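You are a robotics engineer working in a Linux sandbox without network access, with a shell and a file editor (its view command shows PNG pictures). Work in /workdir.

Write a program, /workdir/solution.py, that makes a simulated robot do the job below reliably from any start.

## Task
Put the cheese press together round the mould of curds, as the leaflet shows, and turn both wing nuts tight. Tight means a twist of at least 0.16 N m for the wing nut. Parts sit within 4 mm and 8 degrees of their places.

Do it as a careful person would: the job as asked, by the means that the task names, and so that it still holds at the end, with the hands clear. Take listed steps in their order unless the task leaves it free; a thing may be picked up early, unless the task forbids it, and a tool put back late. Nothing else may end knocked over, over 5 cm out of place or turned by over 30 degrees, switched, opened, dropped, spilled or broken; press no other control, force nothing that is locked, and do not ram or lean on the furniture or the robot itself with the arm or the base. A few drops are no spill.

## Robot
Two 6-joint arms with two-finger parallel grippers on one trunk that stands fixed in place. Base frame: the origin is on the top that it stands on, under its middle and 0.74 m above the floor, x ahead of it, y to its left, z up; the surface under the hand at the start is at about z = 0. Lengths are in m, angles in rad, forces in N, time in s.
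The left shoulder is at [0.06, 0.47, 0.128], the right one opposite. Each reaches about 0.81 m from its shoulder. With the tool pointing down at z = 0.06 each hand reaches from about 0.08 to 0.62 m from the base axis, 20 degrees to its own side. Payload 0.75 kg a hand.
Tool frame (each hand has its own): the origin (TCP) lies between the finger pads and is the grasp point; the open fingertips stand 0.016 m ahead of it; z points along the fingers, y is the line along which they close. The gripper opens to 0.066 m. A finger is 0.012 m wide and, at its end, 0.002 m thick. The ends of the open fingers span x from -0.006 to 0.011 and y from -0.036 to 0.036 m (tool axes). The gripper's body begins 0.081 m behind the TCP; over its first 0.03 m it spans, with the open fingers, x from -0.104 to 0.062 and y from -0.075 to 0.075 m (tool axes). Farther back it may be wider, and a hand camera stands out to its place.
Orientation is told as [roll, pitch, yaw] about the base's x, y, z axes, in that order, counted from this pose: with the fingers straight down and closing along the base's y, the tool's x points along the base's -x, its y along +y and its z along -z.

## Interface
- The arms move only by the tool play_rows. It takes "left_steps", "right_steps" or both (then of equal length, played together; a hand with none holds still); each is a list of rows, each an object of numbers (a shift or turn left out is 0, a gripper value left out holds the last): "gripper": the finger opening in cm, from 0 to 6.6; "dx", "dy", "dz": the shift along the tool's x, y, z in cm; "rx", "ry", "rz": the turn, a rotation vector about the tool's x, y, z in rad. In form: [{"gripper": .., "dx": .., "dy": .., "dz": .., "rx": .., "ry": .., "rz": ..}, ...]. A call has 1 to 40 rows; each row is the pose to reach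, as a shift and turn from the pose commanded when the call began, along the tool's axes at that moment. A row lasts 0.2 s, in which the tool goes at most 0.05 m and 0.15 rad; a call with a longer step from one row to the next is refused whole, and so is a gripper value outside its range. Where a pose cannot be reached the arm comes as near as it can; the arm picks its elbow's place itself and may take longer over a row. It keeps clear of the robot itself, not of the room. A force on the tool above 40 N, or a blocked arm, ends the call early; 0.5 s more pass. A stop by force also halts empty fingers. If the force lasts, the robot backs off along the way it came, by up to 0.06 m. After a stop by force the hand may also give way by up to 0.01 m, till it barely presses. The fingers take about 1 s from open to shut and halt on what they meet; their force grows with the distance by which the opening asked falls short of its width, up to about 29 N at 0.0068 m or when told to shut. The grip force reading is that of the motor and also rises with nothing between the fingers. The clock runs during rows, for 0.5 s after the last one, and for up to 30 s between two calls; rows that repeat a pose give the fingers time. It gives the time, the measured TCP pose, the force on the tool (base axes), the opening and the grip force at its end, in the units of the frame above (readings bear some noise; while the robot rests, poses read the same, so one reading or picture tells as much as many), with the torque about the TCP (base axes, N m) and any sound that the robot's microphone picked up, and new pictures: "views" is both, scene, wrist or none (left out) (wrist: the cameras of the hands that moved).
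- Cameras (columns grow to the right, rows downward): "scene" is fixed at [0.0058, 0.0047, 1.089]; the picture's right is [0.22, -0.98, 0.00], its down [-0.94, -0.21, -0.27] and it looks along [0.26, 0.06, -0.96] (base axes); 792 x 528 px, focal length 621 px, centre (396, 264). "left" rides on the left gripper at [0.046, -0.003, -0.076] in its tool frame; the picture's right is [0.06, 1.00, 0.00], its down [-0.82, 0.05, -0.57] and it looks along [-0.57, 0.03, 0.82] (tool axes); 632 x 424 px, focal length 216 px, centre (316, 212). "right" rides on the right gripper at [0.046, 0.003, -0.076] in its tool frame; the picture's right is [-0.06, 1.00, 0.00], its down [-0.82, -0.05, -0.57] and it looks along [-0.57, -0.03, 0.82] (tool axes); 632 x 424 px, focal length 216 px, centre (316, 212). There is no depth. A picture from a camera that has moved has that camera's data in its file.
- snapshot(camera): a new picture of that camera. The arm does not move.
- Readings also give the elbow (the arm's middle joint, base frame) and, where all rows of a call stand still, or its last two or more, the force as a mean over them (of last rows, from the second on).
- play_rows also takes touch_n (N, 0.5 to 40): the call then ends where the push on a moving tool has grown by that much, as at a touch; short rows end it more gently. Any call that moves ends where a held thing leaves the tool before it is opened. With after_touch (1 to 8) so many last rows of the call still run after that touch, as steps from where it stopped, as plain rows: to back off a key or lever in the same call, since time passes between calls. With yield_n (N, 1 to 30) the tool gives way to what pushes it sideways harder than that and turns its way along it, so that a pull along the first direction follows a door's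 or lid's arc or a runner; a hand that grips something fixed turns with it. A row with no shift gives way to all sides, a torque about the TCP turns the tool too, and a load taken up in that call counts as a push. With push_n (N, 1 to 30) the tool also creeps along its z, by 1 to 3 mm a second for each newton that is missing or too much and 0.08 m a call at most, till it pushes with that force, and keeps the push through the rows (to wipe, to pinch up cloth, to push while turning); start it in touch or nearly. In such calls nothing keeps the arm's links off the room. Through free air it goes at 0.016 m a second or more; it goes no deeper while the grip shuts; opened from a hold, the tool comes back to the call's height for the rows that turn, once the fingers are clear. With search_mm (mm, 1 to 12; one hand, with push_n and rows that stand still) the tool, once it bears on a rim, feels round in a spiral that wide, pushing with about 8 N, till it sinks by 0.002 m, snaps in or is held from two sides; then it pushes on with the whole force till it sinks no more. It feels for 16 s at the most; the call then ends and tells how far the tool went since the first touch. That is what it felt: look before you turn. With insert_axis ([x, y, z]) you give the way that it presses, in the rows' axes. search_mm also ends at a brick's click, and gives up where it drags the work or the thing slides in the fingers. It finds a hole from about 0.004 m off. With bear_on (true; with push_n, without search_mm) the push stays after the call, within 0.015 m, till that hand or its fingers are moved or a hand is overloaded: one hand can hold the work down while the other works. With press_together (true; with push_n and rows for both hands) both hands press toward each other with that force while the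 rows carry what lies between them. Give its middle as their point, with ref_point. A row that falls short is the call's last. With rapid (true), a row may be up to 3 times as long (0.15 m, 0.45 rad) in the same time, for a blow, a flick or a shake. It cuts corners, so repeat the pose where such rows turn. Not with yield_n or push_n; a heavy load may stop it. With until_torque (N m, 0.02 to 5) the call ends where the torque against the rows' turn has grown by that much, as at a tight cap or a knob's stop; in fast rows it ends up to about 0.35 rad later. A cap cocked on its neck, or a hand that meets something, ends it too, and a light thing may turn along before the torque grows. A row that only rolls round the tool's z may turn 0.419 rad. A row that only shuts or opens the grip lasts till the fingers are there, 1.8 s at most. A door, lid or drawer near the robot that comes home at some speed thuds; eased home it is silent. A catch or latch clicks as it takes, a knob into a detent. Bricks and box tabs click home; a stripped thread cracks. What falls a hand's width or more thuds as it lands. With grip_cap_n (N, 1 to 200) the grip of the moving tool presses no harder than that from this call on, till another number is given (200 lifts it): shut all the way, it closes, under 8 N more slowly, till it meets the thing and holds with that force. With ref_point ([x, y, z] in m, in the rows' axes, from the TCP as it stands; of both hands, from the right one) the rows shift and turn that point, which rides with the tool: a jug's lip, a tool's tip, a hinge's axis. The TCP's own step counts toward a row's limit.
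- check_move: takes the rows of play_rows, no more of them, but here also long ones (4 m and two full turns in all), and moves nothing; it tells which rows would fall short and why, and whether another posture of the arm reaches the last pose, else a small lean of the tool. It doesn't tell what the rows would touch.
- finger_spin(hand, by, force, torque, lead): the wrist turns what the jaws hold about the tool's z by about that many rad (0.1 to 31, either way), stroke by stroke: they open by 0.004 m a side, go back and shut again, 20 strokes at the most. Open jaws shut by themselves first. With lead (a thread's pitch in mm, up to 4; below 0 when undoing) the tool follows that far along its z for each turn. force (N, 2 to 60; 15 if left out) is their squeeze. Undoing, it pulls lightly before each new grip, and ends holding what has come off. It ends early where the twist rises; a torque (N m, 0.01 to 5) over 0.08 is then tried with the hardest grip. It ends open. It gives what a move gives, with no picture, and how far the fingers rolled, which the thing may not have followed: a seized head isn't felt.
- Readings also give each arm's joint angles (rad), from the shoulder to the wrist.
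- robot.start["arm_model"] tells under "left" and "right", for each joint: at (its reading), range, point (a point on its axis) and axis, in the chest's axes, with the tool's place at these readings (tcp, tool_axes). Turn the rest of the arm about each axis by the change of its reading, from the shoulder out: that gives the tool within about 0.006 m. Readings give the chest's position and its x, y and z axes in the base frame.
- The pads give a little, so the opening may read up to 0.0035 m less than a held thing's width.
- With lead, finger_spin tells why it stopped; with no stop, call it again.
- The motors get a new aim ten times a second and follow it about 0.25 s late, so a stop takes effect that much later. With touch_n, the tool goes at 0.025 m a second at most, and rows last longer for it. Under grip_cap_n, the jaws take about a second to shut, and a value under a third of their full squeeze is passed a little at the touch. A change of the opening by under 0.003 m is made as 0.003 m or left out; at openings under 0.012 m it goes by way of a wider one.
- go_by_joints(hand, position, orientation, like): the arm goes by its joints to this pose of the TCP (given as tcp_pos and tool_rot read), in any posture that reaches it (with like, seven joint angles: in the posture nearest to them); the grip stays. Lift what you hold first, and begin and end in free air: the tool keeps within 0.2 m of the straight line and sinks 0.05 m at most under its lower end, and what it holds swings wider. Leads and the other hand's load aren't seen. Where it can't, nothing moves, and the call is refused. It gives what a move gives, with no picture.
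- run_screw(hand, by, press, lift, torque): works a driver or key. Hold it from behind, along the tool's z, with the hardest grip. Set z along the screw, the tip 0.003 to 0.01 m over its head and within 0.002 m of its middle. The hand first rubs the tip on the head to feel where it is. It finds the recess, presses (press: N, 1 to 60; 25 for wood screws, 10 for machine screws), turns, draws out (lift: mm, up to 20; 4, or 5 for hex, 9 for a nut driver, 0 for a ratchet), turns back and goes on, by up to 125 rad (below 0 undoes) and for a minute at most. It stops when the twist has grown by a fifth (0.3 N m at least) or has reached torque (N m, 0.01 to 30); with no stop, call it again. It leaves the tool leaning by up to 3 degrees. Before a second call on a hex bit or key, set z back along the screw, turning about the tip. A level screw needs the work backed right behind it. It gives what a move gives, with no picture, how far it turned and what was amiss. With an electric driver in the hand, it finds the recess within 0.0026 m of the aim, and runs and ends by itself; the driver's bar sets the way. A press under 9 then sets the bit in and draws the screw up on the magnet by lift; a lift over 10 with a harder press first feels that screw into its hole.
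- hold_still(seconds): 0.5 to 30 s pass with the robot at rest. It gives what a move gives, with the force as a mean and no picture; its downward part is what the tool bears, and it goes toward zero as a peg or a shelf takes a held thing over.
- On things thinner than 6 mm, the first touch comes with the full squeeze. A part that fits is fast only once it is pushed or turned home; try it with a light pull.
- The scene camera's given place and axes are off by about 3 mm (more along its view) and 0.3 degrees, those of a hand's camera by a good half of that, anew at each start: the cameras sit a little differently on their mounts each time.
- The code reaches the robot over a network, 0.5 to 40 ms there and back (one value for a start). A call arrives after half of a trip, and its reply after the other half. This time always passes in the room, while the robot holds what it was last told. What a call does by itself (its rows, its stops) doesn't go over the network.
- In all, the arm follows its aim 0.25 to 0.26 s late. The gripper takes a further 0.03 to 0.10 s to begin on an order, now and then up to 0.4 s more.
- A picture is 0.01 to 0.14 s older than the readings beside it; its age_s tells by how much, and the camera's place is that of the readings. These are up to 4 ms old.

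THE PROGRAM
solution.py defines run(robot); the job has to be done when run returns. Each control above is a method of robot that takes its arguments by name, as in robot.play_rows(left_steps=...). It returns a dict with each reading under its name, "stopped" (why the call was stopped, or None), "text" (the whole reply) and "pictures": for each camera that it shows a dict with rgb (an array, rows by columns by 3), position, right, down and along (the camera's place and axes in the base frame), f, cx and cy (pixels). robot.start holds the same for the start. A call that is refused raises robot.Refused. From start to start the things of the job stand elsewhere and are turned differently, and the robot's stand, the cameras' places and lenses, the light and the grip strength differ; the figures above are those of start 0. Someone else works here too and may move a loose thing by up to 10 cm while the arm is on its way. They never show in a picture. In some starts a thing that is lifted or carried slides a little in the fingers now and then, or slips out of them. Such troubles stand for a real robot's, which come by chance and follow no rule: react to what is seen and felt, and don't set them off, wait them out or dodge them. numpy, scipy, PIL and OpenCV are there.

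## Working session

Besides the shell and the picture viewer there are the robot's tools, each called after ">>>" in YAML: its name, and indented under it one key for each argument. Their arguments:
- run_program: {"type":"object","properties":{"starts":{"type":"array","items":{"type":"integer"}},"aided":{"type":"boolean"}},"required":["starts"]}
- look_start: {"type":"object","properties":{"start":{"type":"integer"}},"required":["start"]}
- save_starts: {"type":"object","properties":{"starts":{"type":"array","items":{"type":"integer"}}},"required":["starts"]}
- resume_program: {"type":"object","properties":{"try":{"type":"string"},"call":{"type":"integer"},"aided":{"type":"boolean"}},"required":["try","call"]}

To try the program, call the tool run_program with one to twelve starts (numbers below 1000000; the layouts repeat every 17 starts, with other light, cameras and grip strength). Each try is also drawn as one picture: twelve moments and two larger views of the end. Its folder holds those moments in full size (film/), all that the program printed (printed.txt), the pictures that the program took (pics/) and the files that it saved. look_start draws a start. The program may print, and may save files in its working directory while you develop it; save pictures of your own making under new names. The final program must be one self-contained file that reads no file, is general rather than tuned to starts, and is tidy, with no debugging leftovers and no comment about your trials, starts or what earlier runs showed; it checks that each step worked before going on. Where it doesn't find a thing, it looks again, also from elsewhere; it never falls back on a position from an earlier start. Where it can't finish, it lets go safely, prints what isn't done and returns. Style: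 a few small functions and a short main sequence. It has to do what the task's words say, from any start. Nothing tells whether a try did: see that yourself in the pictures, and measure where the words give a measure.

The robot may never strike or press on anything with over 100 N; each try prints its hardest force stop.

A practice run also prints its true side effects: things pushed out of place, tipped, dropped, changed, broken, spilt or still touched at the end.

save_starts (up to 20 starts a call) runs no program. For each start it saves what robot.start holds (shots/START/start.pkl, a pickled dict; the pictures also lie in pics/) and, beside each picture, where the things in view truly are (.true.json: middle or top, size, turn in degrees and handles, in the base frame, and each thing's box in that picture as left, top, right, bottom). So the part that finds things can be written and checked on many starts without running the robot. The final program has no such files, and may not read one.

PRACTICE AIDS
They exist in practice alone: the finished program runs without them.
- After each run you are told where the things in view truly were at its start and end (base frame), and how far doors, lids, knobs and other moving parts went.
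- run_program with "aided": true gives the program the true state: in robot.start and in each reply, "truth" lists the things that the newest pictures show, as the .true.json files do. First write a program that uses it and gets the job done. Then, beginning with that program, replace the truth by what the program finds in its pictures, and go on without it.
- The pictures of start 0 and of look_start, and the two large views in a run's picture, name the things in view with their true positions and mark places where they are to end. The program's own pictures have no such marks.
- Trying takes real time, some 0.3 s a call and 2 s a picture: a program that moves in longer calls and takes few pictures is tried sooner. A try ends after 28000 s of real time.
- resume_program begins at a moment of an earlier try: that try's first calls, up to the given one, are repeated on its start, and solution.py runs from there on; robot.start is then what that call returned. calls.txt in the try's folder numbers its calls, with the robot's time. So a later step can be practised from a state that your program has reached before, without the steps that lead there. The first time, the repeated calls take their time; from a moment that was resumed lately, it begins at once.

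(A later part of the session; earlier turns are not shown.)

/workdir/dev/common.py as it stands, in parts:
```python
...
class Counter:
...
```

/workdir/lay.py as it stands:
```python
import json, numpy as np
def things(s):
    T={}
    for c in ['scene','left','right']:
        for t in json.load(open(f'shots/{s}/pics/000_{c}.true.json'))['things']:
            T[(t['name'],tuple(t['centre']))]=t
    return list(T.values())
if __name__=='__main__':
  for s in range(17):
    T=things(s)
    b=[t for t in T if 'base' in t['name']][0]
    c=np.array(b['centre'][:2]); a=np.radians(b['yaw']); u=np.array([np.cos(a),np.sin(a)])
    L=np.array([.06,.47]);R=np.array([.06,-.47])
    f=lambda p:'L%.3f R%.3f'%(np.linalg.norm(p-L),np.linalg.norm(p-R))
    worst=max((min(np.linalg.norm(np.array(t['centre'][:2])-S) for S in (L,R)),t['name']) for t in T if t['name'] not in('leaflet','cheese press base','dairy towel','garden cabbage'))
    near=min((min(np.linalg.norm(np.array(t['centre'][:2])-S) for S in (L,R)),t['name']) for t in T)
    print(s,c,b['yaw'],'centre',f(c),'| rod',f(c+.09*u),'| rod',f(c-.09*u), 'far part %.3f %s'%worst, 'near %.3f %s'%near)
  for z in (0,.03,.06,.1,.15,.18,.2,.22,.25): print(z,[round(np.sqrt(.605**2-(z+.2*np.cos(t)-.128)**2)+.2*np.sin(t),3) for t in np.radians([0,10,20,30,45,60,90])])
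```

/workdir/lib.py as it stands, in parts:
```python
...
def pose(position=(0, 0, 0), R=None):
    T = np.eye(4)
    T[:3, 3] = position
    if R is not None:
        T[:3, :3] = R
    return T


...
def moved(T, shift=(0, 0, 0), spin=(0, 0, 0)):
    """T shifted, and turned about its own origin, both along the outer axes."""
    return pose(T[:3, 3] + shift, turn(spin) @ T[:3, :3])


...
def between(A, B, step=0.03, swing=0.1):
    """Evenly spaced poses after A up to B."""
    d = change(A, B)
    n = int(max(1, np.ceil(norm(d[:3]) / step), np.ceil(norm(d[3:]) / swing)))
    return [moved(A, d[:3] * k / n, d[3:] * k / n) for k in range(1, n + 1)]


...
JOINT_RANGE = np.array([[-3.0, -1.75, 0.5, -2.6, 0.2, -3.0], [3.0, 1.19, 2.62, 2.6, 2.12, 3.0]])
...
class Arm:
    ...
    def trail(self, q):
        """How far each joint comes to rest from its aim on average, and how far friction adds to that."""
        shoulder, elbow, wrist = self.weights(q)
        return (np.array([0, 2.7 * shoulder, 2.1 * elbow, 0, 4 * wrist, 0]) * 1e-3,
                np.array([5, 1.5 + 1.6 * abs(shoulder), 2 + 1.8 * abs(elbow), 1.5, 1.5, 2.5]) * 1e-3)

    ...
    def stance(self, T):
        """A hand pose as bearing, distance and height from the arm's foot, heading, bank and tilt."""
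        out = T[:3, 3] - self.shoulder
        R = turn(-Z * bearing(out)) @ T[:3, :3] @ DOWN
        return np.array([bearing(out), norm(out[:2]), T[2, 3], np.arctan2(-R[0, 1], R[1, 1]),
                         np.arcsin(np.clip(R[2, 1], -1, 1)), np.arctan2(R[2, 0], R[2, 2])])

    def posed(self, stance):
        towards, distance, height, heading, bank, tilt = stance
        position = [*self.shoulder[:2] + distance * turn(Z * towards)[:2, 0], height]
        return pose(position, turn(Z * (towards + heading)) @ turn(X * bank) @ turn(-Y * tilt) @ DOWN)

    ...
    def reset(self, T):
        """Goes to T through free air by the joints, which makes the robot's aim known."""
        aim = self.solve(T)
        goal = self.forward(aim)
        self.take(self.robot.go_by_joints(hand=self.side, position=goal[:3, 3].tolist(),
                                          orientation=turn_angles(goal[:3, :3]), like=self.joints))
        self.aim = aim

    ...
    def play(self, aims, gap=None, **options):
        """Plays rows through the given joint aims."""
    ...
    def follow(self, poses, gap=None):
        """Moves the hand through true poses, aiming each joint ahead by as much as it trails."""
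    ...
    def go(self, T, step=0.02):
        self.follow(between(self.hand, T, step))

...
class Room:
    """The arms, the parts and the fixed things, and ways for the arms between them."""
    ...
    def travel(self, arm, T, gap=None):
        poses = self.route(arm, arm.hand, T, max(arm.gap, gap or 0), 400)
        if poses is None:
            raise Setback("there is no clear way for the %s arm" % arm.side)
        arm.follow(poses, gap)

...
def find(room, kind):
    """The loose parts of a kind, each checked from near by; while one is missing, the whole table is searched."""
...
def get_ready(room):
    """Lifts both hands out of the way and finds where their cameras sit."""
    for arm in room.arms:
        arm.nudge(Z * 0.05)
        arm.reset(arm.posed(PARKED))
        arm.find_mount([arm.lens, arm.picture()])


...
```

```bash
cd /workdir && cat src/i_nuts.py src/j_drag.py src/k_main.py; cat dev/common.py dev/e12.py; cat build.sh mk.sh final.py
```

```text
# ---------------------------------------------------------------- turning the wing nuts

ON_ROD = np.array([0.7 * MM, 0.7 * MM, 1.5 * MM, 0.3 * DEG, 0.3 * DEG, 6 * DEG])
PITCH, LOWEST = 1.25 * MM, 190.3 * MM
WIDE, ROLL_END = 0.056, 1.6
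TIGHT = 0.27  # N m over the wrist's friction: the 0.16 N m asked for, and a margin for the reading's scatter


def over_nut(arm, nut):
    """The hand pose that takes a nut by its hub from above, with the wrist wound back."""
    hands = [nut.T @ twist @ GRIPS["nut"][0].T for twist in turns("nut")]
    return min(hands, key=lambda T: abs(arm.solve(T)[5] - (ROLL_END - np.pi + 0.4)))


def see_nut(room, arm, nut):
    """Finds the press, and how a nut is turned on it, by a look from the hand over that nut."""
    view = press_view(room, arm, nut, 0)
    if not view:
        raise Setback("the press does not show where it should be")
    others = room.things(nut)
    fits = [locate(view, nut.shape, moved(nut.T, spin=Z * yaw * DEG), ON_ROD, 0, others) for yaw in range(-90, 90, 10)]
    fit = max(fits, key=lambda fit: fit.support)
    note("nut", arm, view, nut, fit, level=2)
    if fit.support < 0.45:
        raise Setback("a wing nut does not show where it should be")
    nut.seat = moved(nut.seat, spin=Z * change(nut.T, fit.T)[5])
    room.move_base(room.base.T)


def stroke(room, arm, nut):
    """Turns a nut on by about half a turn, or till it is tight; tells whether it is."""
    arm.roll(arm.solve(over_nut(arm, nut))[5])
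    arm.settle(over_nut(arm, nut), 0.7 * MM)
    arm.set_gap(0.0)
    check_grip(arm, HUB, "wing nut")
    start, twist = arm.q[5], 0
    while arm.aim[5] < ROLL_END and twist < TIGHT:
        arm.roll(arm.aim[5] + (0.26 if twist < 0.07 else 0.08))
        arm.twists.append(abs(arm.torque[2]))
        twist = arm.twists[-1] - np.median(arm.twists)
    turned = arm.q[5] - start
    nut.seat = moved(nut.seat, -Z * min(PITCH * turned / (2 * np.pi), nut.seat[2, 3] - LOWEST), -Z * turned)
    room.move_base(room.base.T)
    say("   z %.1f gap %.1f" % (nut.T[2, 3] * 1e3, arm.gap * 1e3), np.array(arm.twists[-8:]), arm.force.round(), level=1 + (twist < 0.1))
    arm.relax()
    arm.set_gap(WIDE)
    return twist >= TIGHT


def turn_nut(room, nut, strokes):
    """Turns a nut on by that many strokes at most; tells whether it is tight."""
    look_round(room)
    arm = min(room.arms, key=lambda arm: norm((arm.shoulder - nut.T[:3, 3])[:2]))
    room.travel(arm, moved(over_nut(arm, nut), Z * 0.027), WIDE)
    see_nut(room, arm, nut)
    arm.settle(moved(over_nut(arm, nut), Z * 0.02), 1.5 * MM)
    arm.sink(over_nut(arm, nut), 3 * MM)
    for _ in range(strokes):
        see_nut(room, arm, nut)
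        say("      true", np.round(true_rel(room, nut), 0) if true_rel(room, nut) is not None else None, "base", mm(change(room.home, room.base.T))[[0, 1, 5]].round(1), true_stack(room), level=2)
        if tight := stroke(room, arm, nut):
            break
    arm.go(moved(arm.hand, Z * 0.027), 0.01)
    return tight


def tighten(room):
    """Turns both nuts down by turns, so that the bar stays level, and then tries each once more."""
    nuts = [part for part in room.fitted() if part.kind == "nut"]
    for strokes in (7, 12, 3):
        tight = [turn_nut(room, nut, strokes) for nut in nuts]
        checkpoint(room, "round")
    if not all(tight):
        raise Setback("the wing nuts do not come tight")



# ---------------------------------------------------------------- sliding the press

RODS = np.array([[ROD_X, 0, 0], [-ROD_X, 0, 0]])
EASY_REACH, NEAR_ENOUGH = 0.475, 0.028
TRAIL_LENGTH = 0.225
BACK = pose([0, 0, -0.035])


def out_of_reach(room, T):
    """By how much, with the base at pose T, a rod is too far away for a hand to stand upright over it."""
    return max(min(norm((rod - arm.shoulder)[:2]) for arm in room.arms) for rod in apply(T, RODS)) - EASY_REACH


def out_of_place(room, T):
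    """How far, with the base at pose T, a rod is from where it stood at first."""
    return norm(apply(T, RODS) - apply(room.home, RODS), axis=1).max()


def dragged(T, rod, shift):
    """The base's pose once one of its rods has been moved by a small shift."""
    out = unit(T[:3, :3] @ rod)
    spun = moved(T, spin=np.cross(out, shift) / TRAIL_LENGTH)
    return moved(spun, apply(T, rod) + shift - apply(spun, rod))


def drags(room, excess):
    """Straight moves of a rod that lessen an excess and touch nothing: cost, rod, the base's poses; the best first."""
    press = room.fitted()
    obstacles = Obstacles(room.fixed + room.things(*press), table=False)
    points = np.vstack([apply(part.seat, part.skin[::2]) for part in press])
    needed, found = min(0.015, obstacles.distance(apply(room.base.T, points)) - 2 * MM), []
    for rod, angle in itertools.product(RODS, np.arange(0, 360, 8) * DEG):
        poses, best = [room.base.T], excess(room, room.base.T) - 0.01
        while len(poses) < 22 and best > 0:
            poses = poses + [dragged(poses[-1], rod, 0.01 * turn(Z * angle)[:, 0])]
            clearance, left = obstacles.distance(apply(poses[-1], points)), excess(room, poses[-1])
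            if clearance < needed:
                break
            if left < best:
                best = left
                found.append((max(left, 0) + 0.001 * len(poses) - 0.5 * clearance, rod, poses))
    return sorted(found, key=lambda drag: drag[0])


def rod_hold(room, rod, poses):
    """The arm and the hand pose that best hold a rod low down all along a drag; None if there is none."""
    press, options = room.fitted(), []
    start = apply(poses[0], rod) + 0.058 * Z
    around = Obstacles(room.fixed + room.things(*press))
    own = Obstacles([(part.shape, part.seat) for part in press])
    for arm, heading, tilt in itertools.product(room.arms, np.arange(-120, 121, 15) * DEG, np.array([52, 60, 70]) * DEG):
        hand = arm.posed([*arm.stance(pose(start))[:3], heading, 0, tilt]) @ pose([-PAD_X * MM, 0, -0.007])
        stages = [(moved(hand, apply(T, rod) - apply(poses[0], rod)), T) for T in poses[::4] + poses[-1:]]
        stages += [(H @ BACK, T) for H, T in (stages[0], stages[-1])]
        strain = max(arm.strain(H) for H, _ in stages)
        if strain < np.inf:
            bodies = [(arm.body(H, 0.03), T) for H, T in stages]
            clearance = min(min(around.distance(body), own.distance(apply(inv(T), body))) for body, T in bodies)
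            if clearance > 0.006:
                options.append((strain + 0.02 / clearance, arm, hand))
    return min(options, key=lambda option: option[0])[1:] if options else None


def plan_drag(room, excess):
    """The best drag for which an arm can hold the rod: arm, hand pose, rod, the base's poses."""
    for _, rod, poses in drags(room, excess)[:150]:
        if hold := rod_hold(room, rod, poses):
            return *hold, rod, poses
    raise Setback("there is no room to slide the press")


def haul(arm, T):
    """Takes the hand to pose T against a load; the soft arm has to aim beyond it."""
    arm.go(T, 0.005)
    for _ in range(4):
        miss = arm.miss(T) * [1, 1, 0]
        say("   hauled", miss * 1e3, arm.force)
        if norm(miss) > 0.008:
            arm.nudge(unit(miss) * min(norm(miss), 0.02))
    arm.relax()


def slide_press(room, excess):
    """Slides the press by one of its rods till an excess, out_of_reach or out_of_place, is small."""
    for _ in range(5):
        look_round(room)
        if excess(room, room.base.T) < NEAR_ENOUGH:
            return
        arm, hand, rod, poses = plan_drag(room, excess)
        say("## drag", arm.side, "%.3f > %.3f" % (excess(room, poses[0]), excess(room, poses[-1])), len(poses), np.degrees(arm.stance(hand)[3:]))
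        room.travel(arm, hand @ BACK, 0.03)
        arm.go(hand, 0.01)
        arm.settle(hand, 1.5 * MM)
        arm.set_gap(0.0)
        check_grip(arm, 7.5 * MM, "rod")
        haul(arm, moved(hand, apply(poses[-1], rod) - apply(poses[0], rod)))
        room.move_base(poses[min(round(norm((arm.hand - hand)[:2, 3]) / 0.01), len(poses) - 1)])
        arm.set_gap(0.03)
        arm.go(arm.hand @ BACK, 0.01)
    raise Setback("the press does not slide as it should")

# ---------------------------------------------------------------- the job

Step = namedtuple("Step", "kind guide seat entry")
# The leaflet's order: each part, what guides it, where it sits on the base (x, z) and the height from which it is guided (mm).
STEPS = [[Step(kind, guide, pose([x * MM, 0, z * MM]), entry * MM) for x in xs] for kind, guide, xs, z, entry in (
    ("tray", "base", [0], 30, 38), ("dish", "base", [0], 33, 43), ("mould", "dish", [0], 38, 55),
    ("follower", "mould", [0], 86, 108), ("block", "follower", [0], 98, 116), ("bar", "base", [0], 132, 199.2),
    ("gauge", "bar", [0], 132, 152), ("spring", "base", [88, -88], 152, 199.2),
    ("collar", "base", [88, -88], 182, 199.2), ("nut", "base", [88, -88], 198, 199.2))]


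def is_done(room, step):
    return any(part.kind == step.kind and norm(part.seat[:2, 3] - step.seat[:2, 3]) < 0.03 for part in room.fitted())


def choose(room, parts, steps):
    """Pairs the loose parts with the open steps; returns the easiest pair and the part's holds at both places."""
    seats = [room.base.T @ step.seat for step in steps]
    starts = {part: pick_holds(room, part, part.T) for part in parts}
    ends = [holds(room, parts[0], seat, rise_at(step), True) for seat, step in zip(seats, steps)]

    def cost(pair):
        part, n = pair
        return min([carry.cost for carry in carries(starts[part], ends[n])] + [30 + norm((part.T - seats[n])[:2, 3])])

    pairings = [list(zip(parts, order)) for order in itertools.permutations(range(len(steps)), len(parts))]
    part, n = min(min(pairings, key=lambda pairs: sum(map(cost, pairs))), key=cost)
    return part, steps[n], starts[part], ends[n]


def fetch(room, parts, steps):
    """Carries one of the parts to its seat; one that no grip takes all the way is put down elsewhere first."""
    for arm in room.arms:
        room.park(arm)
    part, step, starts, ends = choose(room, parts, steps)
    carry, all_the_way = plan_carry(room, part, starts, ends, rise_at(step))
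    note_plan(part, carry, all_the_way)
    rest = carry.end @ inv(carry.start) @ part.T
    room.begun = None
    room.failed.append((carry.arm, carry.grip))
    pick(room, part, carry)
    if not all_the_way:
        set_down(room, carry.arm, rest)
    else:
        put_in(room, carry, step)
        if part.kind == "nut":
            count_as_fitted(room, part, on_seat(room, part, step))
        else:
            check_seat(room, part, step)
    room.failed.pop()


def fit_parts(room, steps):
    """Fits the parts of one kind.  One that was lost on its way and is not on the table may be on its seat."""
    kind = steps[0].kind
    for _ in range(4 * len(steps)):
        if not (steps := [step for step in steps if not is_done(room, step)]):
            return
        look_round(room)
        parts = find(room, kind)
        if room.begun and missing(room, kind):
            check_seat(room, *room.begun)
        elif parts:
            fetch(room, parts, steps)
        else:
            raise Setback("no %s can be found" % kind)
        checkpoint(room, kind)
    raise Setback("the %s does not get to its place" % kind)


def get_ready(room):
    """Lifts both hands out of the way and finds where their cameras sit."""
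    for arm in room.arms:
        arm.nudge(Z * 0.05)
        arm.reset(arm.posed(PARKED))
        arm.find_mount([arm.lens, arm.picture()])


def make_safe(room):
    """Draws the hands back from whatever they were doing, and puts down a part that is still held."""
    readings = room.robot.hold_still(seconds=1)
    for arm in sorted(room.arms, key=lambda arm: arm.held is not None):
        part = arm.held
        arm.take(readings)
        if part and arm.gap > SHUT:
            over_press = norm((part.T - room.base.T)[:2, 3]) < 0.11
            arm.nudge(Z * max(ROD_TOP + 0.03 - part.T[2, 3] if over_press else 0, 0.02))
            arm.reset(arm.hand)
            put_aside(room, arm)
            room.begun = None
        elif norm(arm.hand[:3, 3] - arm.posed(PARKED)[:3, 3]) > 0.03:
            room.parts, arm.held = [p for p in room.parts if p is not part], None
            arm.set_gap(min(OPEN, arm.gap + 0.014))
            arm.nudge(Z * 0.015 - 0.03 * arm.hand[:3, 2])
            arm.reset(arm.hand)


def clear_off(room):
    make_safe(room)
    for arm in room.arms:
        room.park(arm)


def persist(room, action, *arguments):
    """Tries an action till it works, eight times at most; tells whether it did."""
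    for attempt in range(8):
        try:
            if attempt:
                make_safe(room)
            action(room, *arguments)
            checkpoint(room, action.__name__)
            return True
        except (Setback, room.robot.Refused, np.linalg.LinAlgError) as setback:
            print("Setback:", setback)
            note_setback(room)
    return False


JOBS = [("clear the view", get_ready), ("find the base", survey), ("find the parts", take_stock),
        *(("fit the %s%s" % (steps[0].kind, "s" * (len(steps) - 1)), fit_parts, steps) for steps in STEPS[:-1]),
        ("bring the rods within reach", slide_press, out_of_reach), ("start the wing nuts", fit_parts, STEPS[-1]),
        ("tighten the wing nuts", tighten), ("leave the press where it stood", slide_press, out_of_place)]


def run(robot):
    room = Room(robot)
    left = list(itertools.dropwhile(lambda job: persist(room, *job[1:]), JOBS))
    if not persist(room, clear_off):
        left.append(("take the hands clear", clear_off))
    print("Not done: " + ", ".join(job[0] for job in left) if left else "The press is put together and both wing nuts are tight.")
import pickle, time
np.set_printoptions(precision=2,suppress=True,linewidth=200)
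NAMES={'cheese press base':'base','drip tray':'tray','draining dish':'dish','curd mould':'mould','wooden follower':'follower','pusher block':'block','pressure bar':'bar','pressure gauge':'gauge','press spring':'spring','brass collar':'collar','wing nut':'nut'}
def truths(r): return [(NAMES[t['name']],t) for t in r.get('truth',[]) if t['name'] in NAMES]
def truth_pose(t): return upright([*t['centre'][:2],t['foot_top_z'][0]],t['yaw']*DEG)
def mm(d): return np.r_[d[:3]*1e3,d[3:]/DEG]
LOG=[]; VERB=0; LAST={"limit":5}
def say(*a,level=1):
    if level<=VERB: print(*a)
    LAST.setdefault('all',[]).append('.'*int(level>1)+' '.join(map(str,a)))
def keep(view): return dict(image=cv2.imencode('.jpg',view.image.astype(np.uint8),[cv2.IMWRITE_JPEG_QUALITY,95,cv2.IMWRITE_JPEG_SAMPLING_FACTOR,cv2.IMWRITE_JPEG_SAMPLING_FACTOR_444])[1],camera=view.T,f=view.f,centre=view.centre,table=view.table,front=[([(q.corners,q.colour,q.flat) for q in sh],T) for sh,T in view.front])
def note(tag,arm,view,part,fit,level=2):
    say('[%d] %s %s: moved'%(len(LOG),tag,part.kind),mm(change(part.T,fit.T)),'sup %.2f/%.2f n %d'%(fit.support,fit.weakest,fit.count),level=level if fit.weakest>.5 else 1)
    LOG.append(dict(tag=tag,views=[keep(view)],fits=[(part.kind,part.T.copy(),fit.T)],others=[(p.kind,p.T.copy()) for p in LAST['room'].parts if p is not part]))
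def note_all(room,views,parts,fits):
    say('[%d] %d views'%(len(LOG),len(views)),' '.join('%s %.2f/%.2f/%d'%(p.kind[:3],f.support,f.weakest,f.count) for p,f in zip(parts,fits)),'moved',mm(change(parts[-1].T,fits[-1].T)),level=2 if fits[-1].weakest>.5 else 1)
    LOG.append(dict(tag='measure',truth=sum((truths(r) for r in room.robot.shots[::-1][:2]),[]),views=[keep(v) for v in views],fits=[(p.kind,p.T.copy(),f.T) for p,f in zip(parts,fits)],others=[(p.kind,p.T.copy()) for p in room.parts if p not in parts]))
def dump():
    pickle.dump(LOG,open('log.pkl','wb')); open('all.txt','w').write('\n'.join(LAST.get('all',[])))
class Counter:
    def __init__(s,robot): s.r=robot; s.n=0; s.start=robot.start; s.Refused=robot.Refused; s.last=None; s.shots=[]
    def __getattr__(s,k):
        if k.startswith('__'): raise AttributeError(k)
        f=getattr(s.r,k)
        def call(**kw):
            s.n+=1; s.last=f(**kw)
            if k=='snapshot': s.shots=s.shots[-1:]+[s.last]
            return s.last
        return call
def checkpoint(room,tag):
    rb=room.robot; room.robot=None
    for a in room.arms: a.robot=None
    pickle.dump(dict(lens={a.side:dict(a.lens,rgb=np.zeros((424,632,1),np.uint8)) for a in room.arms},arms=[{k:v for k,v in vars(a).items() if k not in('held','other','lens')} for a in room.arms],scene_error=room.scene_error,home=room.home,held=[room.parts.index(a.held) if a.held else None for a in room.arms],parts=[(p.kind,p.T,p.seat) for p in room.parts],fixed=[([k for k in('CAMERA_POST','ARM_FOOT','HOLDER','LEAFLET') if globals()[k] is sh][0],T) for sh,T in room.fixed]),open('state_%d.pkl'%rb.n,'wb'))
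    room.robot=rb
    for a in room.arms: a.robot=rb
    say('== %s call %d cpu %.0f'%(tag,rb.n,time.process_time()))
def restore(robot,data):
    LENS=data.get('lens') or {k:dict(f=216.,cx=316,cy=212,rgb=np.zeros((424,632,1),np.uint8)) for k in('left','right')}
    room=Room.__new__(Room); room.robot=robot; room.random=np.random.default_rng(0)
    room.parts=[Part(k,T) for k,T,s in data['parts']]
    for p,(k,T,s) in zip(room.parts,data['parts']): p.seat=s
    room.base=room.parts[0]; room.fixed=[(globals()[sh],T) for sh,T in data['fixed']]; room.failed=[]; room.begun=None; room.scene=None; room.home=data.get('home',room.base.T); room.scene_error=data['scene_error']; room.arms=[]
    for d,h in zip(data['arms'],data['held']):
        a=Arm.__new__(Arm); a.edges=np.zeros((2,6)); a.twists=[]; vars(a).update(d); a.robot=robot; a.held=None if h is None else room.parts[h]; room.arms.append(a); a.lens=LENS[a.side]
    room.arms[1].other,room.arms[0].other=room.arms
    LAST['room']=room; return room
def aided_room(robot):
    room=LAST['room']=Room(robot)
    for a in room.arms:
        a.reset(a.posed(PARKED)); a.find_mount([robot.start['pictures'][a.side],a.picture()])
    sc=robot.snapshot(camera='scene')
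    for n,t in truths(sc):
        T=truth_pose(t)
        if n=='nut': T=T@pose([0,0,.008],turn(X*np.pi/2))@pose([0,0,-.011])
        room.parts.append(Part(n,T))
        if n=='gauge': room.fixed.append((HOLDER,T))
    room.base=room.parts[0]; room.base.seat=np.eye(4); add_leaflet(room,sc)
    return room
def true_rel(room,part):
    tr=sum((truths(r) for r in room.robot.shots[::-1][:2]),[])
    B=[t for n,t in tr if n=='base']; C=[t for n,t in tr if n==part.kind]
    if not B or not C: return None
    t=min(C,key=lambda t:norm(np.array(t['centre'])-part.T[:3,3])); B=truth_pose(B[0]); B[2,3]=0
    if abs(wrap(bearing(B[:,0])-bearing(room.base.T[:,0])))>1.5: B=B@upright([0,0,0],np.pi)
    return np.r_[apply(inv(B),t['centre'])[:2]*1e3,np.array(t['foot_top_z'])*1e3,wrap(t['yaw']*DEG-bearing(B[:,0]),np.pi)/DEG]
def report(room,arm,part=None,fresh=False):
    part=part or arm.held; room.things()
    if fresh: arm.other.picture()
    if not room.robot.shots or 'truth' not in room.robot.shots[-1]: return
    R=inv(room.base.T)@part.T; say('   believed',np.r_[R[:3,3]*1e3,R[:2,2]/DEG,wrap(bearing(R[:,0]),np.pi)/DEG].round(1),'true',np.round(true_rel(room,part),1) if true_rel(room,part) is not None else None)
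def add_leaflet(room,r):
    for t in r['truth']:
        if t['name']=='leaflet': room.fixed.append((LEAFLET,upright([*t['centre'][:2],0],t['yaw']*DEG+np.pi/2)@pose([-.096,0,0])))
def truth_near(room,kind,T):
    C=[t for r in room.robot.shots[::-1][:1] for n,t in truths(r) if n==kind]
    if not C: return 'unseen'
    c=apply(T,[0,0,.011*(kind=='nut')]); t=min(C,key=lambda t:norm(np.array(t['centre'][:2])-c[:2])); return '%.0f'%(norm(np.array(t['centre'][:2])-c[:2])*1e3)
def note_seen(room,view,part,score):
    near=view.f<400; d=truth_near(room,part.kind,part.T)
    say('[%d] %s %s'%(len(LOG),'near' if near else 'scene',part.kind),(part.T[:2,3]*1e3).round(),'lean %.0f score %.2f off %s'%(lean(part.T)/DEG,score,d),level=1 if score<.4+.1*near or d=='unseen' or int(d)>15 else 2)
    if near: LOG.append(dict(tag='seen',views=[keep(view)],fits=[(part.kind,part.T.copy(),part.T.copy())],others=[(p.kind,p.T.copy()) for p in room.parts if p is not part]))
def note_plan(part,c,direct):
    say('##',part.kind,c.arm.side,'cost %.1f'%c.cost,'pick',np.degrees(c.arm.stance(c.start)[3:]).round(),'put',np.degrees(c.arm.stance(c.end)[3:]).round(),'' if direct else 'RELAY')
def note_setback(room):
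    import sys; LAST.setdefault('all',[]).append('SETBACK call %d log %d: %s'%(room.robot.n,len(LOG),sys.exc_info()[1]))
    checkpoint(room,'setback'); LAST['setbacks']=LAST.get('setbacks',0)+1
    if LAST['setbacks']>LAST.get('limit',3): raise SystemError('too many setbacks')
def true_stack(room):
    tr=dict(sum((truths(r) for r in room.robot.shots[-1:]),[]))
    return ' '.join('%s(%.0f,%.0f)'%(k[0],*(np.array(tr[k]['centre'])-tr['base']['centre'])[:2]*1e3) for k in STACK+('bar',) if k in tr and 'base' in tr)
def run(robot):
    robot=Counter(robot); LAST['limit']=9
    try:
        if 'STATE' in globals():
            robot.n=CALL0; room=restore(robot,STATE); jobs=JOBS[3:]
            if any(p.kind=='nut' for p in room.fitted()): jobs=JOBS[-3:]
        else: room=LAST['room']=Room(robot); jobs=JOBS
        left=list(itertools.dropwhile(lambda job: persist(room,*job[1:]),jobs)); persist(room,clear_off)
        print('NOT DONE' if left else 'done',*[j[0] for j in left[:1]])
    except SystemError as e: print('GAVE UP',e)
    finally: dump()
#!/bin/bash
# usage: build.sh [dev files...]
cat src/*.py > lib.py
cat lib.py "$@" > solution.py
#!/bin/bash
# usage: mk.sh run_dir call devfile...   (embeds the saved state for resume_program)
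python - "$1" "$2" > dev/_state.py <<'P'
import sys,base64,zlib
print("import base64,zlib\nSTATE=pickle.loads(zlib.decompress(base64.b64decode(%r)))\nCALL0=%s"%(base64.b64encode(zlib.compress(open('runs/%s/state_%s.pkl'%tuple(sys.argv[1:]),'rb').read())),sys.argv[2]))
P
shift 2; ./build.sh dev/common.py dev/_state.py "$@"
"""Builds solution.py from src/ without the development hooks."""
import glob,re
s=''.join(open(f).read().strip('\n')+'\n\n\n' for f in sorted(glob.glob('src/*.py'))).rstrip('\n')+'\n'
s=re.sub(r'^ +(say|note|note_all|note_seen|note_plan|note_setback|report|checkpoint)\(.*\n','',s,flags=re.M)
assert not re.search(r'\b(say|note\w*|report|checkpoint|mm|true_rel)\(|LAST|truth',s)
open('solution.py','w').write(s)
compile(s,'solution.py','exec'); print(len(s.splitlines()),'lines')
```

```bash
cd /workdir && cat dev/e14.py; ls dev; ls runs | tail -15; cat ed.py; cat runs/039*/printed.txt | head -60
```

```text
def run(robot):
    robot=Counter(robot); room=LAST['room']=Room(robot); get_ready(room)
    JOINT_RANGE[1,2]=3.0
    arm=room.arms[1]
    st=arm.stance(pose([.171,-.377,.04])); st[3:]=np.radians([-133,0,32]); T=arm.posed(st)
    def show(tag): print(tag,((arm.q-arm.aim-arm.trail(arm.q)[0])*1e3).round(),[l for l in robot.last['text'].split('\n') if not l.startswith(('left_','right_','chest','clock','truth'))])
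    room.travel(arm,moved(T,Z*.14)); show('high')
    arm.follow(between(arm.hand,moved(T,Z*.07))+between(moved(T,Z*.07),moved(T,Z*.14))); show('dip')
    for z in (.12,.105,.10,.095,.09,.085,.07): arm.go(moved(T,Z*z)); show(z)
    arm.play([arm.aim]); show('still')
    try: arm.reset(arm.hand); show('reset')
    except robot.Refused as e: print('refused',e)
_state.py
common.py
e1.py
e10.py
e11.py
e12.py
e13.py
e14.py
e2.py
e3.py
e5.py
e6.py
e7.py
e8.py
e9.py
kin.py
vis.py
037_start15
037_start2
037_start4
037_start6
037_start9
038_start1
038_start10
038_start17
038_start22
038_start23
038_start3
038_start7
038_start8
039_start10
040_start10
def sub(f,a,b,n=1):
    s=open('src/'+f).read(); assert s.count(a)>=1,(f,a); 
    assert n is None or s.count(a)==n,(f,a,s.count(a))
    open('src/'+f,'w').write(s.replace(a,b))
def span(f,start,end,new):
    s=open('src/'+f).read(); i=s.index(start); j=s.index(end,i) if end else len(s)
    open('src/'+f,'w').write(s[:i]+new+s[j:])
high [-9.76  8.74 -8.35 -3.9  -4.17 -6.1 ] None | clock: 68.9 / left_tcp_pos: [0.2815, 0.4688, 0.2765] / left_tool_rot: [0.001, 0.014, 0.0] / left_ft_force: [5.7, -2.4, 3.5] / left_torque: [0.0, -0.02, 0.08] / left_finger_gap: 0.066 / left_gripper_force: 0.1 / left_joint angles: [0.005, -0.431, 0.0, 1.833, 0.0, 1.754, 0.003] / left_elbow: [-0.0111, 0.4699, 0.4251] / right_tcp_pos: [0.172, -0.377
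low [  -8.17 -157.73 -103.19   14.89  244.09  -69.91] None | clock: 70.1 / left_tcp_pos: [0.2815, 0.4689, 0.2765] / left_tool_rot: [0.001, 0.014, 0.0] / left_ft_force: [5.4, -1.7, 3.8] / left_torque: [0.04, -0.05, 0.09] / left_finger_gap: 0.066 / left_gripper_force: 0.0 / left_joint angles: [0.005, -0.431, 0.0, 1.833, 0.0, 1.754, 0.003] / left_elbow: [-0.0111, 0.4699, 0.4251] / right_tcp_pos: [0.172, -0.37
['stopped', 'text', 'clock', 'chest position', 'chest axes', 'truth', 'pictures']
still [  -8.11 -157.53 -103.16   14.97  243.83  -69.89] None | clock: 70.8 / left_tcp_pos: [0.2815, 0.4689, 0.2765] / left_tool_rot: [0.001, 0.014, 0.0] / left_ft_force: [5.4, -1.8, 4.6] / left_mean force: [5.58, -0.94, 4.32] / left_torque: [0.02, -0.07, 0.1] / left_finger_gap: 0.066 / left_gripper_force: 0.1 / left_joint angles: [0.005, -0.431, 0.0, 1.833, 0.0, 1.754, 0.003] / left_elbow: [-0.0111, 0.4699, 
away [  -2.12  -31.44 -155.94  -17.98  167.23  -81.34] None | clock: 73.1 / left_tcp_pos: [0.2815, 0.4689, 0.2765] / left_tool_rot: [0.001, 0.014, 0.0] / left_ft_force: [6.4, -1.0, 4.1] / left_torque: [0.05, -0.01, 0.1] / left_finger_gap: 0.066 / left_gripper_force: 0.0 / left_joint angles: [0.005, -0.431, 0.0, 1.833, 0.0, 1.754, 0.003] / left_elbow: [-0.0111, 0.4699, 0.4251] / right_tcp_pos: [0.2734, -0.37
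```

```bash
cd /workdir && cp -r src src_038 && cat > dev/e14.py <<'E'
def run(robot):
    robot=Counter(robot); room=LAST['room']=Room(robot); get_ready(room)
    JOINT_RANGE[1,2]=3.0
    arm=room.arms[1]
    st=arm.stance(pose([.171,-.377,.04])); st[3:]=np.radians([-133,0,32]); T=arm.posed(st)
    keys=[k for k in robot.last if k!='stopped']
    def show(tag): print(tag,((arm.q-arm.aim-arm.trail(arm.q)[0])*1e3).round(),[l[:300] for l in robot.last['text'].split('\n') if l.split(':')[0] not in keys])
    room.travel(arm,moved(T,Z*.14)); show('high')
    for z in (.07,.06,.05,.04,.03,.02): arm.go(moved(T,Z*z)); show(z)
    arm.play([arm.aim]); show('still')
    arm.go(moved(T,Z*.14)); show('up')
    try: arm.reset(arm.hand); show('reset')
    except robot.Refused as e: print('refused',e)
    arm.follow(between(arm.hand,moved(T,Z*.01))+between(moved(T,Z*.01),moved(T,Z*.14))); show('dip')
E
./build.sh dev/common.py dev/e14.py
```

```text
(no output)
```

>>> run_program:
  starts: [10]
  aided: true

```text
start 10: the program ran to its end; ended at 26 s after 17 calls; force stops 0; side effects: none; picture: runs/041_start10/film.png
truly, at the start (base frame, m): cheese press base middle [0.392, 0.048, 0.1], turned -4.0 degrees; drip tray middle [0.438, 0.239, 0.007], turned 7.0 degrees; draining dish middle [0.244, 0.268, 0.011], turned -84.0 degrees; curd mould middle [0.34, -0.224, 0.035], turned 151.0 degrees; wooden follower middle [0.491, -0.192, 0.015], turned -114.0 degrees; pusher block middle [0.469, -0.383, 0.017], turned -162.0 degrees; pressure bar middle [0.195, 0.027, 0.01], turned -86.0 degrees; pressure gauge middle [0.405, 0.375, 0.036], turned -90.0 degrees; press spring middle [0.277, 0.368, 0.015], turned 50.0 degrees; brass collar middle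 [0.471, 0.432, 0.004], turned 80.0 degrees; press spring middle [0.385, -0.119, 0.015], turned 14.0 degrees; brass collar middle [0.171, -0.377, 0.004], turned 8.0 degrees; wing nut middle [0.086, 0.246, 0.008], turned -106.0 degrees; wing nut middle [0.092, -0.225, 0.008], turned -100.0 degrees; leaflet middle [0.67, 0.046, 0.133], turned -90.0 degrees
truly, at the end (base frame, m): cheese press base middle [0.392, 0.048, 0.1], turned -4.0 degrees; drip tray middle [0.438, 0.239, 0.007], turned 7.0 degrees; draining dish middle [0.244, 0.268, 0.011], turned -84.0 degrees; curd mould middle [0.34, -0.224, 0.035], turned 151.0 degrees; wooden follower middle [0.491, -0.192, 0.015], turned -114.0 degrees; pusher block middle [0.469, -0.383, 0.017], turned -162.0 degrees; pressure bar middle [0.195, 0.027, 0.01], turned -86.0 degrees; pressure gauge middle [0.405, 0.375, 0.036], turned -90.0 degrees; press spring middle [0.277, 0.368, 0.015], turned 50.0 degrees; brass collar middle [0.471, 0.432, 0.004], turned 80.0 degrees; press spring middle [0.385, -0.119, 0.015], turned 14.0 degrees; brass collar middle [0.171, -0.377, 0.004], turned 8.0 degrees; wing nut middle [0.086, 0.246, 0.008], turned -106.0 degrees; wing nut middle [0.092, -0.225, 0.008], turned -100.0 degrees
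.03]', 'left_finger_gap: 0.066', 'left_gripper_force: 0.1', 'left_joint angles: [0.003, -0.429, 0.0, 1.829, 0.0, 1.756, 0.002]', 'left_elbow: [-0.0111, 0.4699, 0.4261]', 'right_tcp_pos: [0.1732, -0.3719, 0.2148]', 'right_tool_rot: [-0.011, -0.56, -1.613]', 'right_ft_force: [-1.2, -0.9, -4.4]', 'right_torque: [0.09, -0.02, -0.05]', 'right_finger_gap: 0.066', 'right_gripper_force: 0.0', 'right_joint angles: [1.04, -0.394, 0.0, 2.112, -0.258, 1.922, 2.628]', 'right_elbow: [0.029, -0.5221, 0.4282]', "right joints allow a turn about the tool's z of: [0.349, -5.585]", 'chest position: [0.0, -0.0001, 0.1279]', 'chest axes: [[1.0, 0.0, 0.0], [0.0, 1.0, 0.0], [0.0, 0.0, 1.0]]']
reset [ 0. -6. -5.  0.  1.  0.] ['clock: 24.2', 'left_tcp_pos: [0.2821, 0.4692, 0.2769]', 'left_tool_rot: [0.001, 0.014, -0.002]', 'left_ft_force: [6.6, -0.6, 3.8]', 'left_torque: [0.02, -0.09, 0.06]', 'left_finger_gap: 0.066', 'left_gripper_force: 0.1', 'left_joint angles: [0.003, -0.429, 0.0, 1.829, 0.0, 1.756, 0.002]', 'left_elbow: [-0.0111, 0.4699, 0.4261]', 'right_tcp_pos: [0.173, -0.3721, 0.2143]', 'right_tool_rot: [-0.011, -0.56, -1.613]', 'right_ft_force: [1.6, 0.7, 3.7]', 'right_torque: [-0.13, 0.02, -0.04]', 'right_finger_gap: 0.066', 'right_gripper_force: 0.0', 'right_joint angles: [1.04, -0.394, 0.0, 2.115, -0.258, 1.922, 2.628]', 'right_elbow: [0.029, -0.5221, 0.4282]', 'chest position: [0.0, -0.0001, 0.1279]', 'chest axes: [[1.0, 0.0, 0.0], [0.0, 1.0, 0.0], [0.0, 0.0, 1.0]]']
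dip [   2.  143.  196.   11. -314.   80.] ['clock: 25.7', 'left_tcp_pos: [0.2821, 0.4692, 0.2769]', 'left_tool_rot: [0.001, 0.014, -0.002]', 'left_ft_force: [6.2, -1.7, 5.3]', 'left_torque: [0.03, -0.1, 0.09]', 'left_finger_gap: 0.066', 'left_gripper_force: 0.1', 'left_joint angles: [0.003, -0.429, 0.0, 1.829, 0.0, 1.756, 0.002]', 'left_elbow: [-0.0111, 0.4699, 0.4261]', 'right_tcp_pos: [0.1709, -0.3754, 0.0971]', 'right_tool_rot: [-0.005, -0.56, -1.62]', 'right_ft_force: [0.9, 1.2, 4.0]', 'right_torque: [-0.08, 0.06, 0.08]', 'right_finger_gap: 0.066', 'right_gripper_force: 0.1', 'right_joint angles: [1.042, -0.251, 0.0, 2.414, -0.243, 1.492, 2.745]', 'right_elbow: [0.0509, -0.485, 0.4329]', "right hand out of reach, approached as far as the arm can: row 5 (row 5: the arm would meet the robot's body; short by 0.019 m and 0.0 rad)", "right joints allow a turn about the tool's z of: [0.175, -2.793]", 'chest position: [0.0, -0.0001, 0.1279]', 'chest axes: [[1.0, 0.0, 0.0], [0.0, 1.0, 0.0], [0.0, 0.0, 1.0]]']
```

```bash
cd /workdir && python - <<'E'
import re,ast
for l in open('runs/041_start10/printed.txt'):
    i=l.find("['clock")
    if i<0: print(l[:200]); continue
    L=ast.literal_eval(l[i:])
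    print(l[:i],[x for x in L if not re.match(r'(left|right)_|chest|clock|right joints',x)],[x for x in L if x.startswith('right_tcp')])
E
```

```text
high [-12.  -4.  -8.  -3.  -3. -12.]  [] ['right_tcp_pos: [0.1718, -0.3777, 0.1797]']
0.07 [ -7.   3. -12.  -1.   0.  -7.]  [] ['right_tcp_pos: [0.1717, -0.3759, 0.1094]']
0.06 [-7.  3. -8.  0. -4. -6.]  [] ['right_tcp_pos: [0.1712, -0.3763, 0.0983]']
0.05 [ -7. -19. -27.   3.  37. -16.]  ["right hand out of reach, approached as far as the arm can: row 1 (row 1: the arm would meet the robot's body; short by 0.01 m and 0.0 rad)"] ['right_tcp_pos: [0.1712, -0.3764, 0.0982]']
0.04 [ -7. -44. -44.   5.  78. -26.]  ["right hand out of reach, approached as far as the arm can: row 1 (row 1: the arm would meet the robot's body; short by 0.01 m and 0.0 rad)"] ['right_tcp_pos: [0.1712, -0.3764, 0.0982]']
0.03 [ -7. -68. -61.   6. 119. -37.]  ["right hand out of reach, approached as far as the arm can: row 2 (row 2: the arm would meet the robot's body; short by 0.008 m and 0.0 rad)"] ['right_tcp_pos: [0.1712, -0.3764, 0.0979]']
0.02 [ -7. -97. -75.   9. 161. -48.]  ["right hand out of reach, approached as far as the arm can: row 2 (row 2: the arm would meet the robot's body; short by 0.009 m and 0.0 rad)"] ['right_tcp_pos: [0.1711, -0.3764, 0.0978]']
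still [ -7. -97. -75.   9. 162. -48.]  [] ['right_tcp_pos: [0.1713, -0.3765, 0.0979]']
up [  -5.    1. -107.   -4.  116.  -37.]  [] ['right_tcp_pos: [0.1732, -0.3719, 0.2148]']
reset [ 0. -6. -5.  0.  1.  0.]  [] ['right_tcp_pos: [0.173, -0.3721, 0.2143]']
dip [   2.  143.  196.   11. -314.   80.]  ["right hand out of reach, approached as far as the arm can: row 5 (row 5: the arm would meet the robot's body; short by 0.019 m and 0.0 rad)"] ['right_tcp_pos: [0.1709, -0.3754, 0.0971]']
```

```bash
cd /workdir && ls runs/041_start10; cut -c1-200 runs/041_start10/calls.txt | tail -12; for t in t3 t4 t5 t23 t25; do echo "--- $t"; cat $t.py | head -50; done
```

```text
calls.txt
film
film.png
pics
printed.txt
solution.py
6 8.1 s snapshot
7 15.6 s play_rows
8 16.9 s play_rows
9 17.6 s play_rows
10 18.4 s play_rows
11 19.1 s play_rows
12 20.0 s play_rows
13 20.9 s play_rows
14 21.7 s play_rows
15 23.4 s play_rows
16 24.2 s go_by_joints
17 25.7 s play_rows
--- t3
from t2 import *
def job(s):
    room=room_of(s); out=[]
    for steps in STEPS[:-1]:
        for st,p in zip(steps,room.loose(steps[0].kind)): p.seat=st.seat
    room.move_base(room.base.T)
    f=lambda H:' '.join('%s%d'%(a.side[0],TILTS[GRIPS['nut'].index(g)]/DEG) for a,g in H)
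    for p in room.loose('nut'): out.append('%d nut %s yaw %.0f: %s'%(s,p.T[:2,3].round(2),bearing(p.T[:,2])/DEG,f(holds(room,p,p.T))))
    for st in STEPS[-1]: out.append('   end '+f(holds(room,p,room.base.T@st.seat,.036,True)))
    return '\n'.join(out)
if __name__=='__main__':
    for r in Pool(2).map(job,[4,6,8,9,11,13,14,15]): print(r)
--- t4
from t2 import *
import solution
def job(s):
    room=room_of(s); out=[]; t0=time.time()
    solution.find=lambda room,kind: room.loose(kind); solution.look_round=lambda r:0; solution.checkpoint=lambda *a:0; solution.note_plan=lambda *a:0
    def follow(self,poses,gap=None): self.q=self.solve(poses[-1])
    Arm.follow=follow
    def pick(room,part,c): c.arm.held=part; c.arm.grasp=inv(c.start)@part.T; c.arm.gap=c.grip.width; c.arm.other.gap=OPEN
    def insert(room,arm,end,step):
        part=arm.held; arm.q=arm.solve(moved(end,Z*(step.entry-step.seat[2,3]+.009))); room.things(); known=np.diag(CARRIED[:3]**-2); o=arm.other
        for k in range(2): lookout(room,o,part,known); known=known+telling(room,Camera(o.lens,o.hand@o.mount,o.hiders(o.hand)),part)
        out.append('%s %.2f'%(part.kind[:3],np.trace(inv(known)[:2,:2])**.5*1e3)); arm.held=None; part.seat=step.seat; room.move_base(room.base.T)
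        for a in room.arms: a.q=a.solve(a.posed(PARKED))
    def set_down(room,arm,T): arm.held.T=T; arm.held=None
    solution.pick,solution.insert,solution.set_down=pick,insert,set_down
    for steps in STEPS:
        try: fit_parts(room,steps)
        except (Setback,IndexError) as e: out.append('FAIL %r'%e)
    return '%d %s | %.2f %.0fs'%(s,' '.join(out),rod_reach(room,room.base.T),time.time()-t0)
if __name__=='__main__':
    for r in Pool(2).map(job,list(map(int,sys.argv[1:])) or range(17)): print(r)
--- t5
from t2 import *
def job(s):
    room=room_of(s); out=[]; t0=time.time()
    for steps in STEPS:
        for st,p in zip(steps,room.loose(steps[0].kind)): p.seat=st.seat
    room.move_base(room.base.T)
    for ex in (out_of_reach,out_of_place):
      while ex(room,room.base.T)>NEAR_ENOUGH and len(out)<6:
        try: arm,hand,rod,poses=plan_drag(room,ex)
        except Setback as e: out.append('FAIL'); break
        r=room.route(arm,arm.posed(PARKED),hand@BACK,.03); room.move_base(poses[-1]); r2=room.route(arm,moved(hand,apply(poses[-1],rod)-apply(poses[0],rod))@BACK,arm.posed(PARKED),OPEN)
        out.append('%s %.3f>%.3f %dcm yaw%.0f %s %s'%(arm.side,ex(room,poses[0]),ex(room,poses[-1]),len(poses)-1,change(poses[0],poses[-1])[5]/DEG,np.degrees(arm.stance(hand)[3::2]).round(),(bool(r),bool(r2))))
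    return '%d %s %.0fs'%(s,' | '.join(out),time.time()-t0)
if __name__=='__main__':
    for r in Pool(2).map(job,list(map(int,sys.argv[1:])) or range(17)): print(r)
--- t23
from t2 import *
RIM=tilted(*((0, 0, side * 50.2, 62.5, 7.5, 3, 18) for side in (1, -1)))
def job(s):
    room=room_of(s); room.scene=Bare()
    for steps in STEPS:
        for st,p in zip(steps,room.loose(steps[0].kind)): p.seat=st.seat
        room.move_base(room.base.T)
    for _ in range(5):
        if out_of_reach(room,room.base.T)<NEAR_ENOUGH: break
        room.move_base(plan_drag(room,out_of_reach)[3][-1])
    mould=[p for p in room.parts if p.kind=='mould'][0]
    H=holds(room,mould,mould.T,among=itertools.product(room.arms,RIM)); out=[]
    obs=Obstacles(room.fixed+room.things(mould),table=False)
    for (arm,grip),(c,hand) in sorted(H.items(),key=lambda x:x[1][0])[:3]:
        r=room.route(arm,arm.hand,moved(hand,Z*HOVER),grip.opening)
        out.append('%s c%.1f %s at %.0f room %.0f %s'%(arm.side[0],c,np.degrees(arm.stance(hand)[3:]).round(),bearing(apply(inv(room.base.T),hand[:3,3]))/DEG,obs.distance(apply(hand,HAND_SKIN))*1e3,bool(r)))
    return '%d n=%d '%(s,len(H))+' | '.join(out)
if __name__=='__main__':
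    for r in Pool(2).imap(job,range(17)): print(r,flush=True)
--- t25
from show import *
L=load('038_start10'); e=L[82]; v=view_of(e['views'][0])
room=Room(Fake(shot(10))); room.parts=[Part(k,T) for k,T in e['others']]
for s,T in sightings(room,v,'gauge')[:6]: print('%.2f'%s,T[:2,3]*1e3,bearing(T[:,0])/DEG)
print([round(bearing(T[:,0])/DEG) for T in guesses(v,'gauge',SHAPES['gauge']+HOLDER)[0][:8]])
```

```bash
cd /workdir && cat t2.py; cat show.py; cat pecks.py; ls t*.py; grep -l "notice\|look_round" t*.py
```

```text
from solution import *
import solution
from lay import things
import sys
from multiprocessing import Pool
class Fake:
    def __init__(s,start): s.start=start
def room_of(s):
    room=Room(Fake(pickle.load(open(f'shots/{s}/start.pkl','rb')))); tr=things(s)+things(s+17)
    for t in tr:
        if t['name'] in NAMES and not any(p.kind==NAMES[t['name']] and norm(p.T[:2,3]-t['centre'][:2])<.03 for p in room.parts):
            T=truth_pose(t); n=NAMES[t['name']]
            if n=='nut': T=T@RESTS['nut'][0]
            room.parts.append(Part(n,T))
            if n=='gauge': room.fixed.append((HOLDER,T))
    add_leaflet(room,dict(truth=[t for t in tr if t['name']=='leaflet'][:1]))
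    room.base=[p for p in room.parts if p.kind=='base'][0]; room.base.seat=np.eye(4); room.home=room.base.T
    for a in room.arms: a.q=a.solve(a.posed(PARKED))
    return room
class Bare:
    def likeness(s,c): return np.ones((10,10),np.float32)
    def project(s,p): return np.zeros((len(p),2)),0
def job(s):
    room=room_of(s); out=[]; t0=time.time(); room.scene=Bare()
    solution.find=lambda room,kind: room.loose(kind); solution.look_round=lambda r:0; solution.checkpoint=lambda *a:0
    solution.note_plan=lambda part,c,d: out.append('%s:%s%.0f>%.0f/%.0f%s'%(part.kind[:3],c.arm.side[0],c.arm.stance(c.start)[5]/DEG,c.arm.stance(c.end)[5]/DEG,c.cost,'' if d else 'RELAY'))
    def pick(room,part,c): c.arm.h=part
    def insert(room,c,step): c.arm.h.seat=step.seat; room.move_base(room.base.T)
    def set_down(room,arm,T): arm.h.T=T
    solution.pick,solution.put_in,solution.set_down,solution.check_seat=pick,insert,set_down,lambda *a:0
    def slide(ex):
      for _ in range(5):
        if ex(room,room.base.T)<NEAR_ENOUGH: return
        arm,hand,rod,poses=plan_drag(room,ex)
        r=room.route(arm,arm.posed(PARKED),hand@BACK,.03); room.move_base(poses[-1]); r2=room.route(arm,moved(hand,apply(poses[-1],rod)-apply(poses[0],rod))@BACK,arm.posed(PARKED),OPEN)
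        out.append('DRAG %s %.3f>%.3f %dcm%s'%(arm.side[0],ex(room,poses[0]),ex(room,poses[-1]),len(poses)-1,'' if r and r2 else ' NOROUTE'))
    try:
        for steps in STEPS[:-1]:
            if ALL: fit_parts(room,steps)
            else:
                for st,p in zip(steps,room.loose(steps[0].kind)): p.seat=st.seat
                room.move_base(room.base.T)
        slide(out_of_reach); fit_parts(room,STEPS[-1]); slide(out_of_place)
    except Setback as e: out.append('FAIL %r'%e)
    return '%d %s | %.0fs'%(s,' '.join(out),time.time()-t0)
ALL='all' in sys.argv
if __name__=='__main__':
    for r in Pool(2).imap(job,[int(a) for a in sys.argv[1:] if a!='all'] or range(17)): print(r,flush=True)
from dbg import *
import sys
def view_of(e):
    v=View(dict(f=e['f'],cx=e['centre'][0]+.5,cy=e['centre'][1]+.5,rgb=cv2.imdecode(e['image'],1)),e['camera'],table=e['table'])
    v.front=[([Solid(c/MM,col,h) for c,col,h in sh],T) for sh,T in e['front']]
    return v
def load(run): return pickle.load(open(sorted(glob.glob(f'runs/{run}/log.pkl') or glob.glob(f'runs/{run}*/log.pkl'))[0],'rb'))
def draw(v,things,others,z=1,box=None):
    box=box or (0,0,*v.size); im=np.array(crop(v.image.astype(np.uint8),box,z))
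    for i,(s,T) in enumerate(things):
        col=(255,0,255) if i==len(things)-1 else [(255,255,0),(0,255,255),(255,128,0)][i%3]
        for u in Outline(v,s,T,others+things[:i]+things[i+1:]).pixels:
            x,y=np.round((u+.5-box[:2])*z-.5).astype(int); cv2.circle(im,(int(x),int(y)),1 if z>1.5 else 0,col,-1)
    return im
def grid(ims,cols,name='v/s.png'):
    h=max(i.shape[0] for i in ims); w=max(i.shape[1] for i in ims)
    ims=[cv2.copyMakeBorder(i,0,h-i.shape[0],0,w-i.shape[1],cv2.BORDER_CONSTANT) for i in ims]
    while len(ims)%cols: ims.append(0*ims[0])
    cv2.imwrite(name,np.vstack([np.hstack(ims[i:i+cols]) for i in range(0,len(ims),cols)])[...,::-1])
if __name__=='__main__':
    # show.py run cols 12 13z80 ...   (zN: crop of N px half-size round the last fit)
    L=load(sys.argv[1]); ims=[]
    for a in sys.argv[3:]:
        i,_,half=a.partition('z'); i,_,only=i.partition('.'); e=L[int(i)]
        for j,ve in enumerate(e['views']):
            if only and str(j) not in only: continue
            v=view_of(ve); things=[(SHAPES[k],T) for k,G,T in e['fits']]; oth=[(SHAPES[k],T) for k,T in e['others']]
            if half:
                h=int(half); c=v.project(apply(things[-1][1],np.vstack([s.corners for s in things[-1][0]]).mean(0)))[0].clip(h,v.size-h).astype(int)
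                im=draw(v,things,oth,210/h,(c[0]-h,c[1]-h,c[0]+h,c[1]+h))
            else: im=draw(v,things,oth)
            cv2.putText(im,'%s.%d %s'%(i,j,e['fits'][-1][0]),(4,16),0,.55,(255,255,0),2); ims.append(im)
    grid(ims,int(sys.argv[2]))
import sys,re,numpy as np
for run in sys.argv[1:]:
    out=[];kind=None;n=0;idx=0
    for l in open('runs/%s/all.txt'%run):
        if l.startswith('## '): kind=l.split()[1]
        m=re.match(r'\.?\[(\d+)\] \d views.* (\d\.\d\d)/(\d\.\d\d)/\d+ moved',l)
        if m: idx,sup=m[1],m[2]
        m=re.match(r'   believed \[(.*)\] true \[(.*)\]',l)
        if m:
            b,t=(np.array(x.split(),float) for x in m.groups()); e=np.hypot(*(b-t[[0,1,2,0,0,0]])[:2])
            if e>2.6 or float(sup)<.55: out.append('%s[%s] sup %s err %.1f'%(kind,idx,sup,e))
        if l.startswith('   peck'): n+=1
        if l.startswith('== '):
            if n>1: out.append('%s pecks %d'%(kind,n))
            n=0
        if l.startswith('SETBACK'): out.append(l.strip()[8:])
    print(run,'; '.join(out))
t1.py
t2.py
t20.py
t21.py
t22.py
t23.py
t24.py
t25.py
t3.py
t4.py
t5.py
t2.py
t4.py
```

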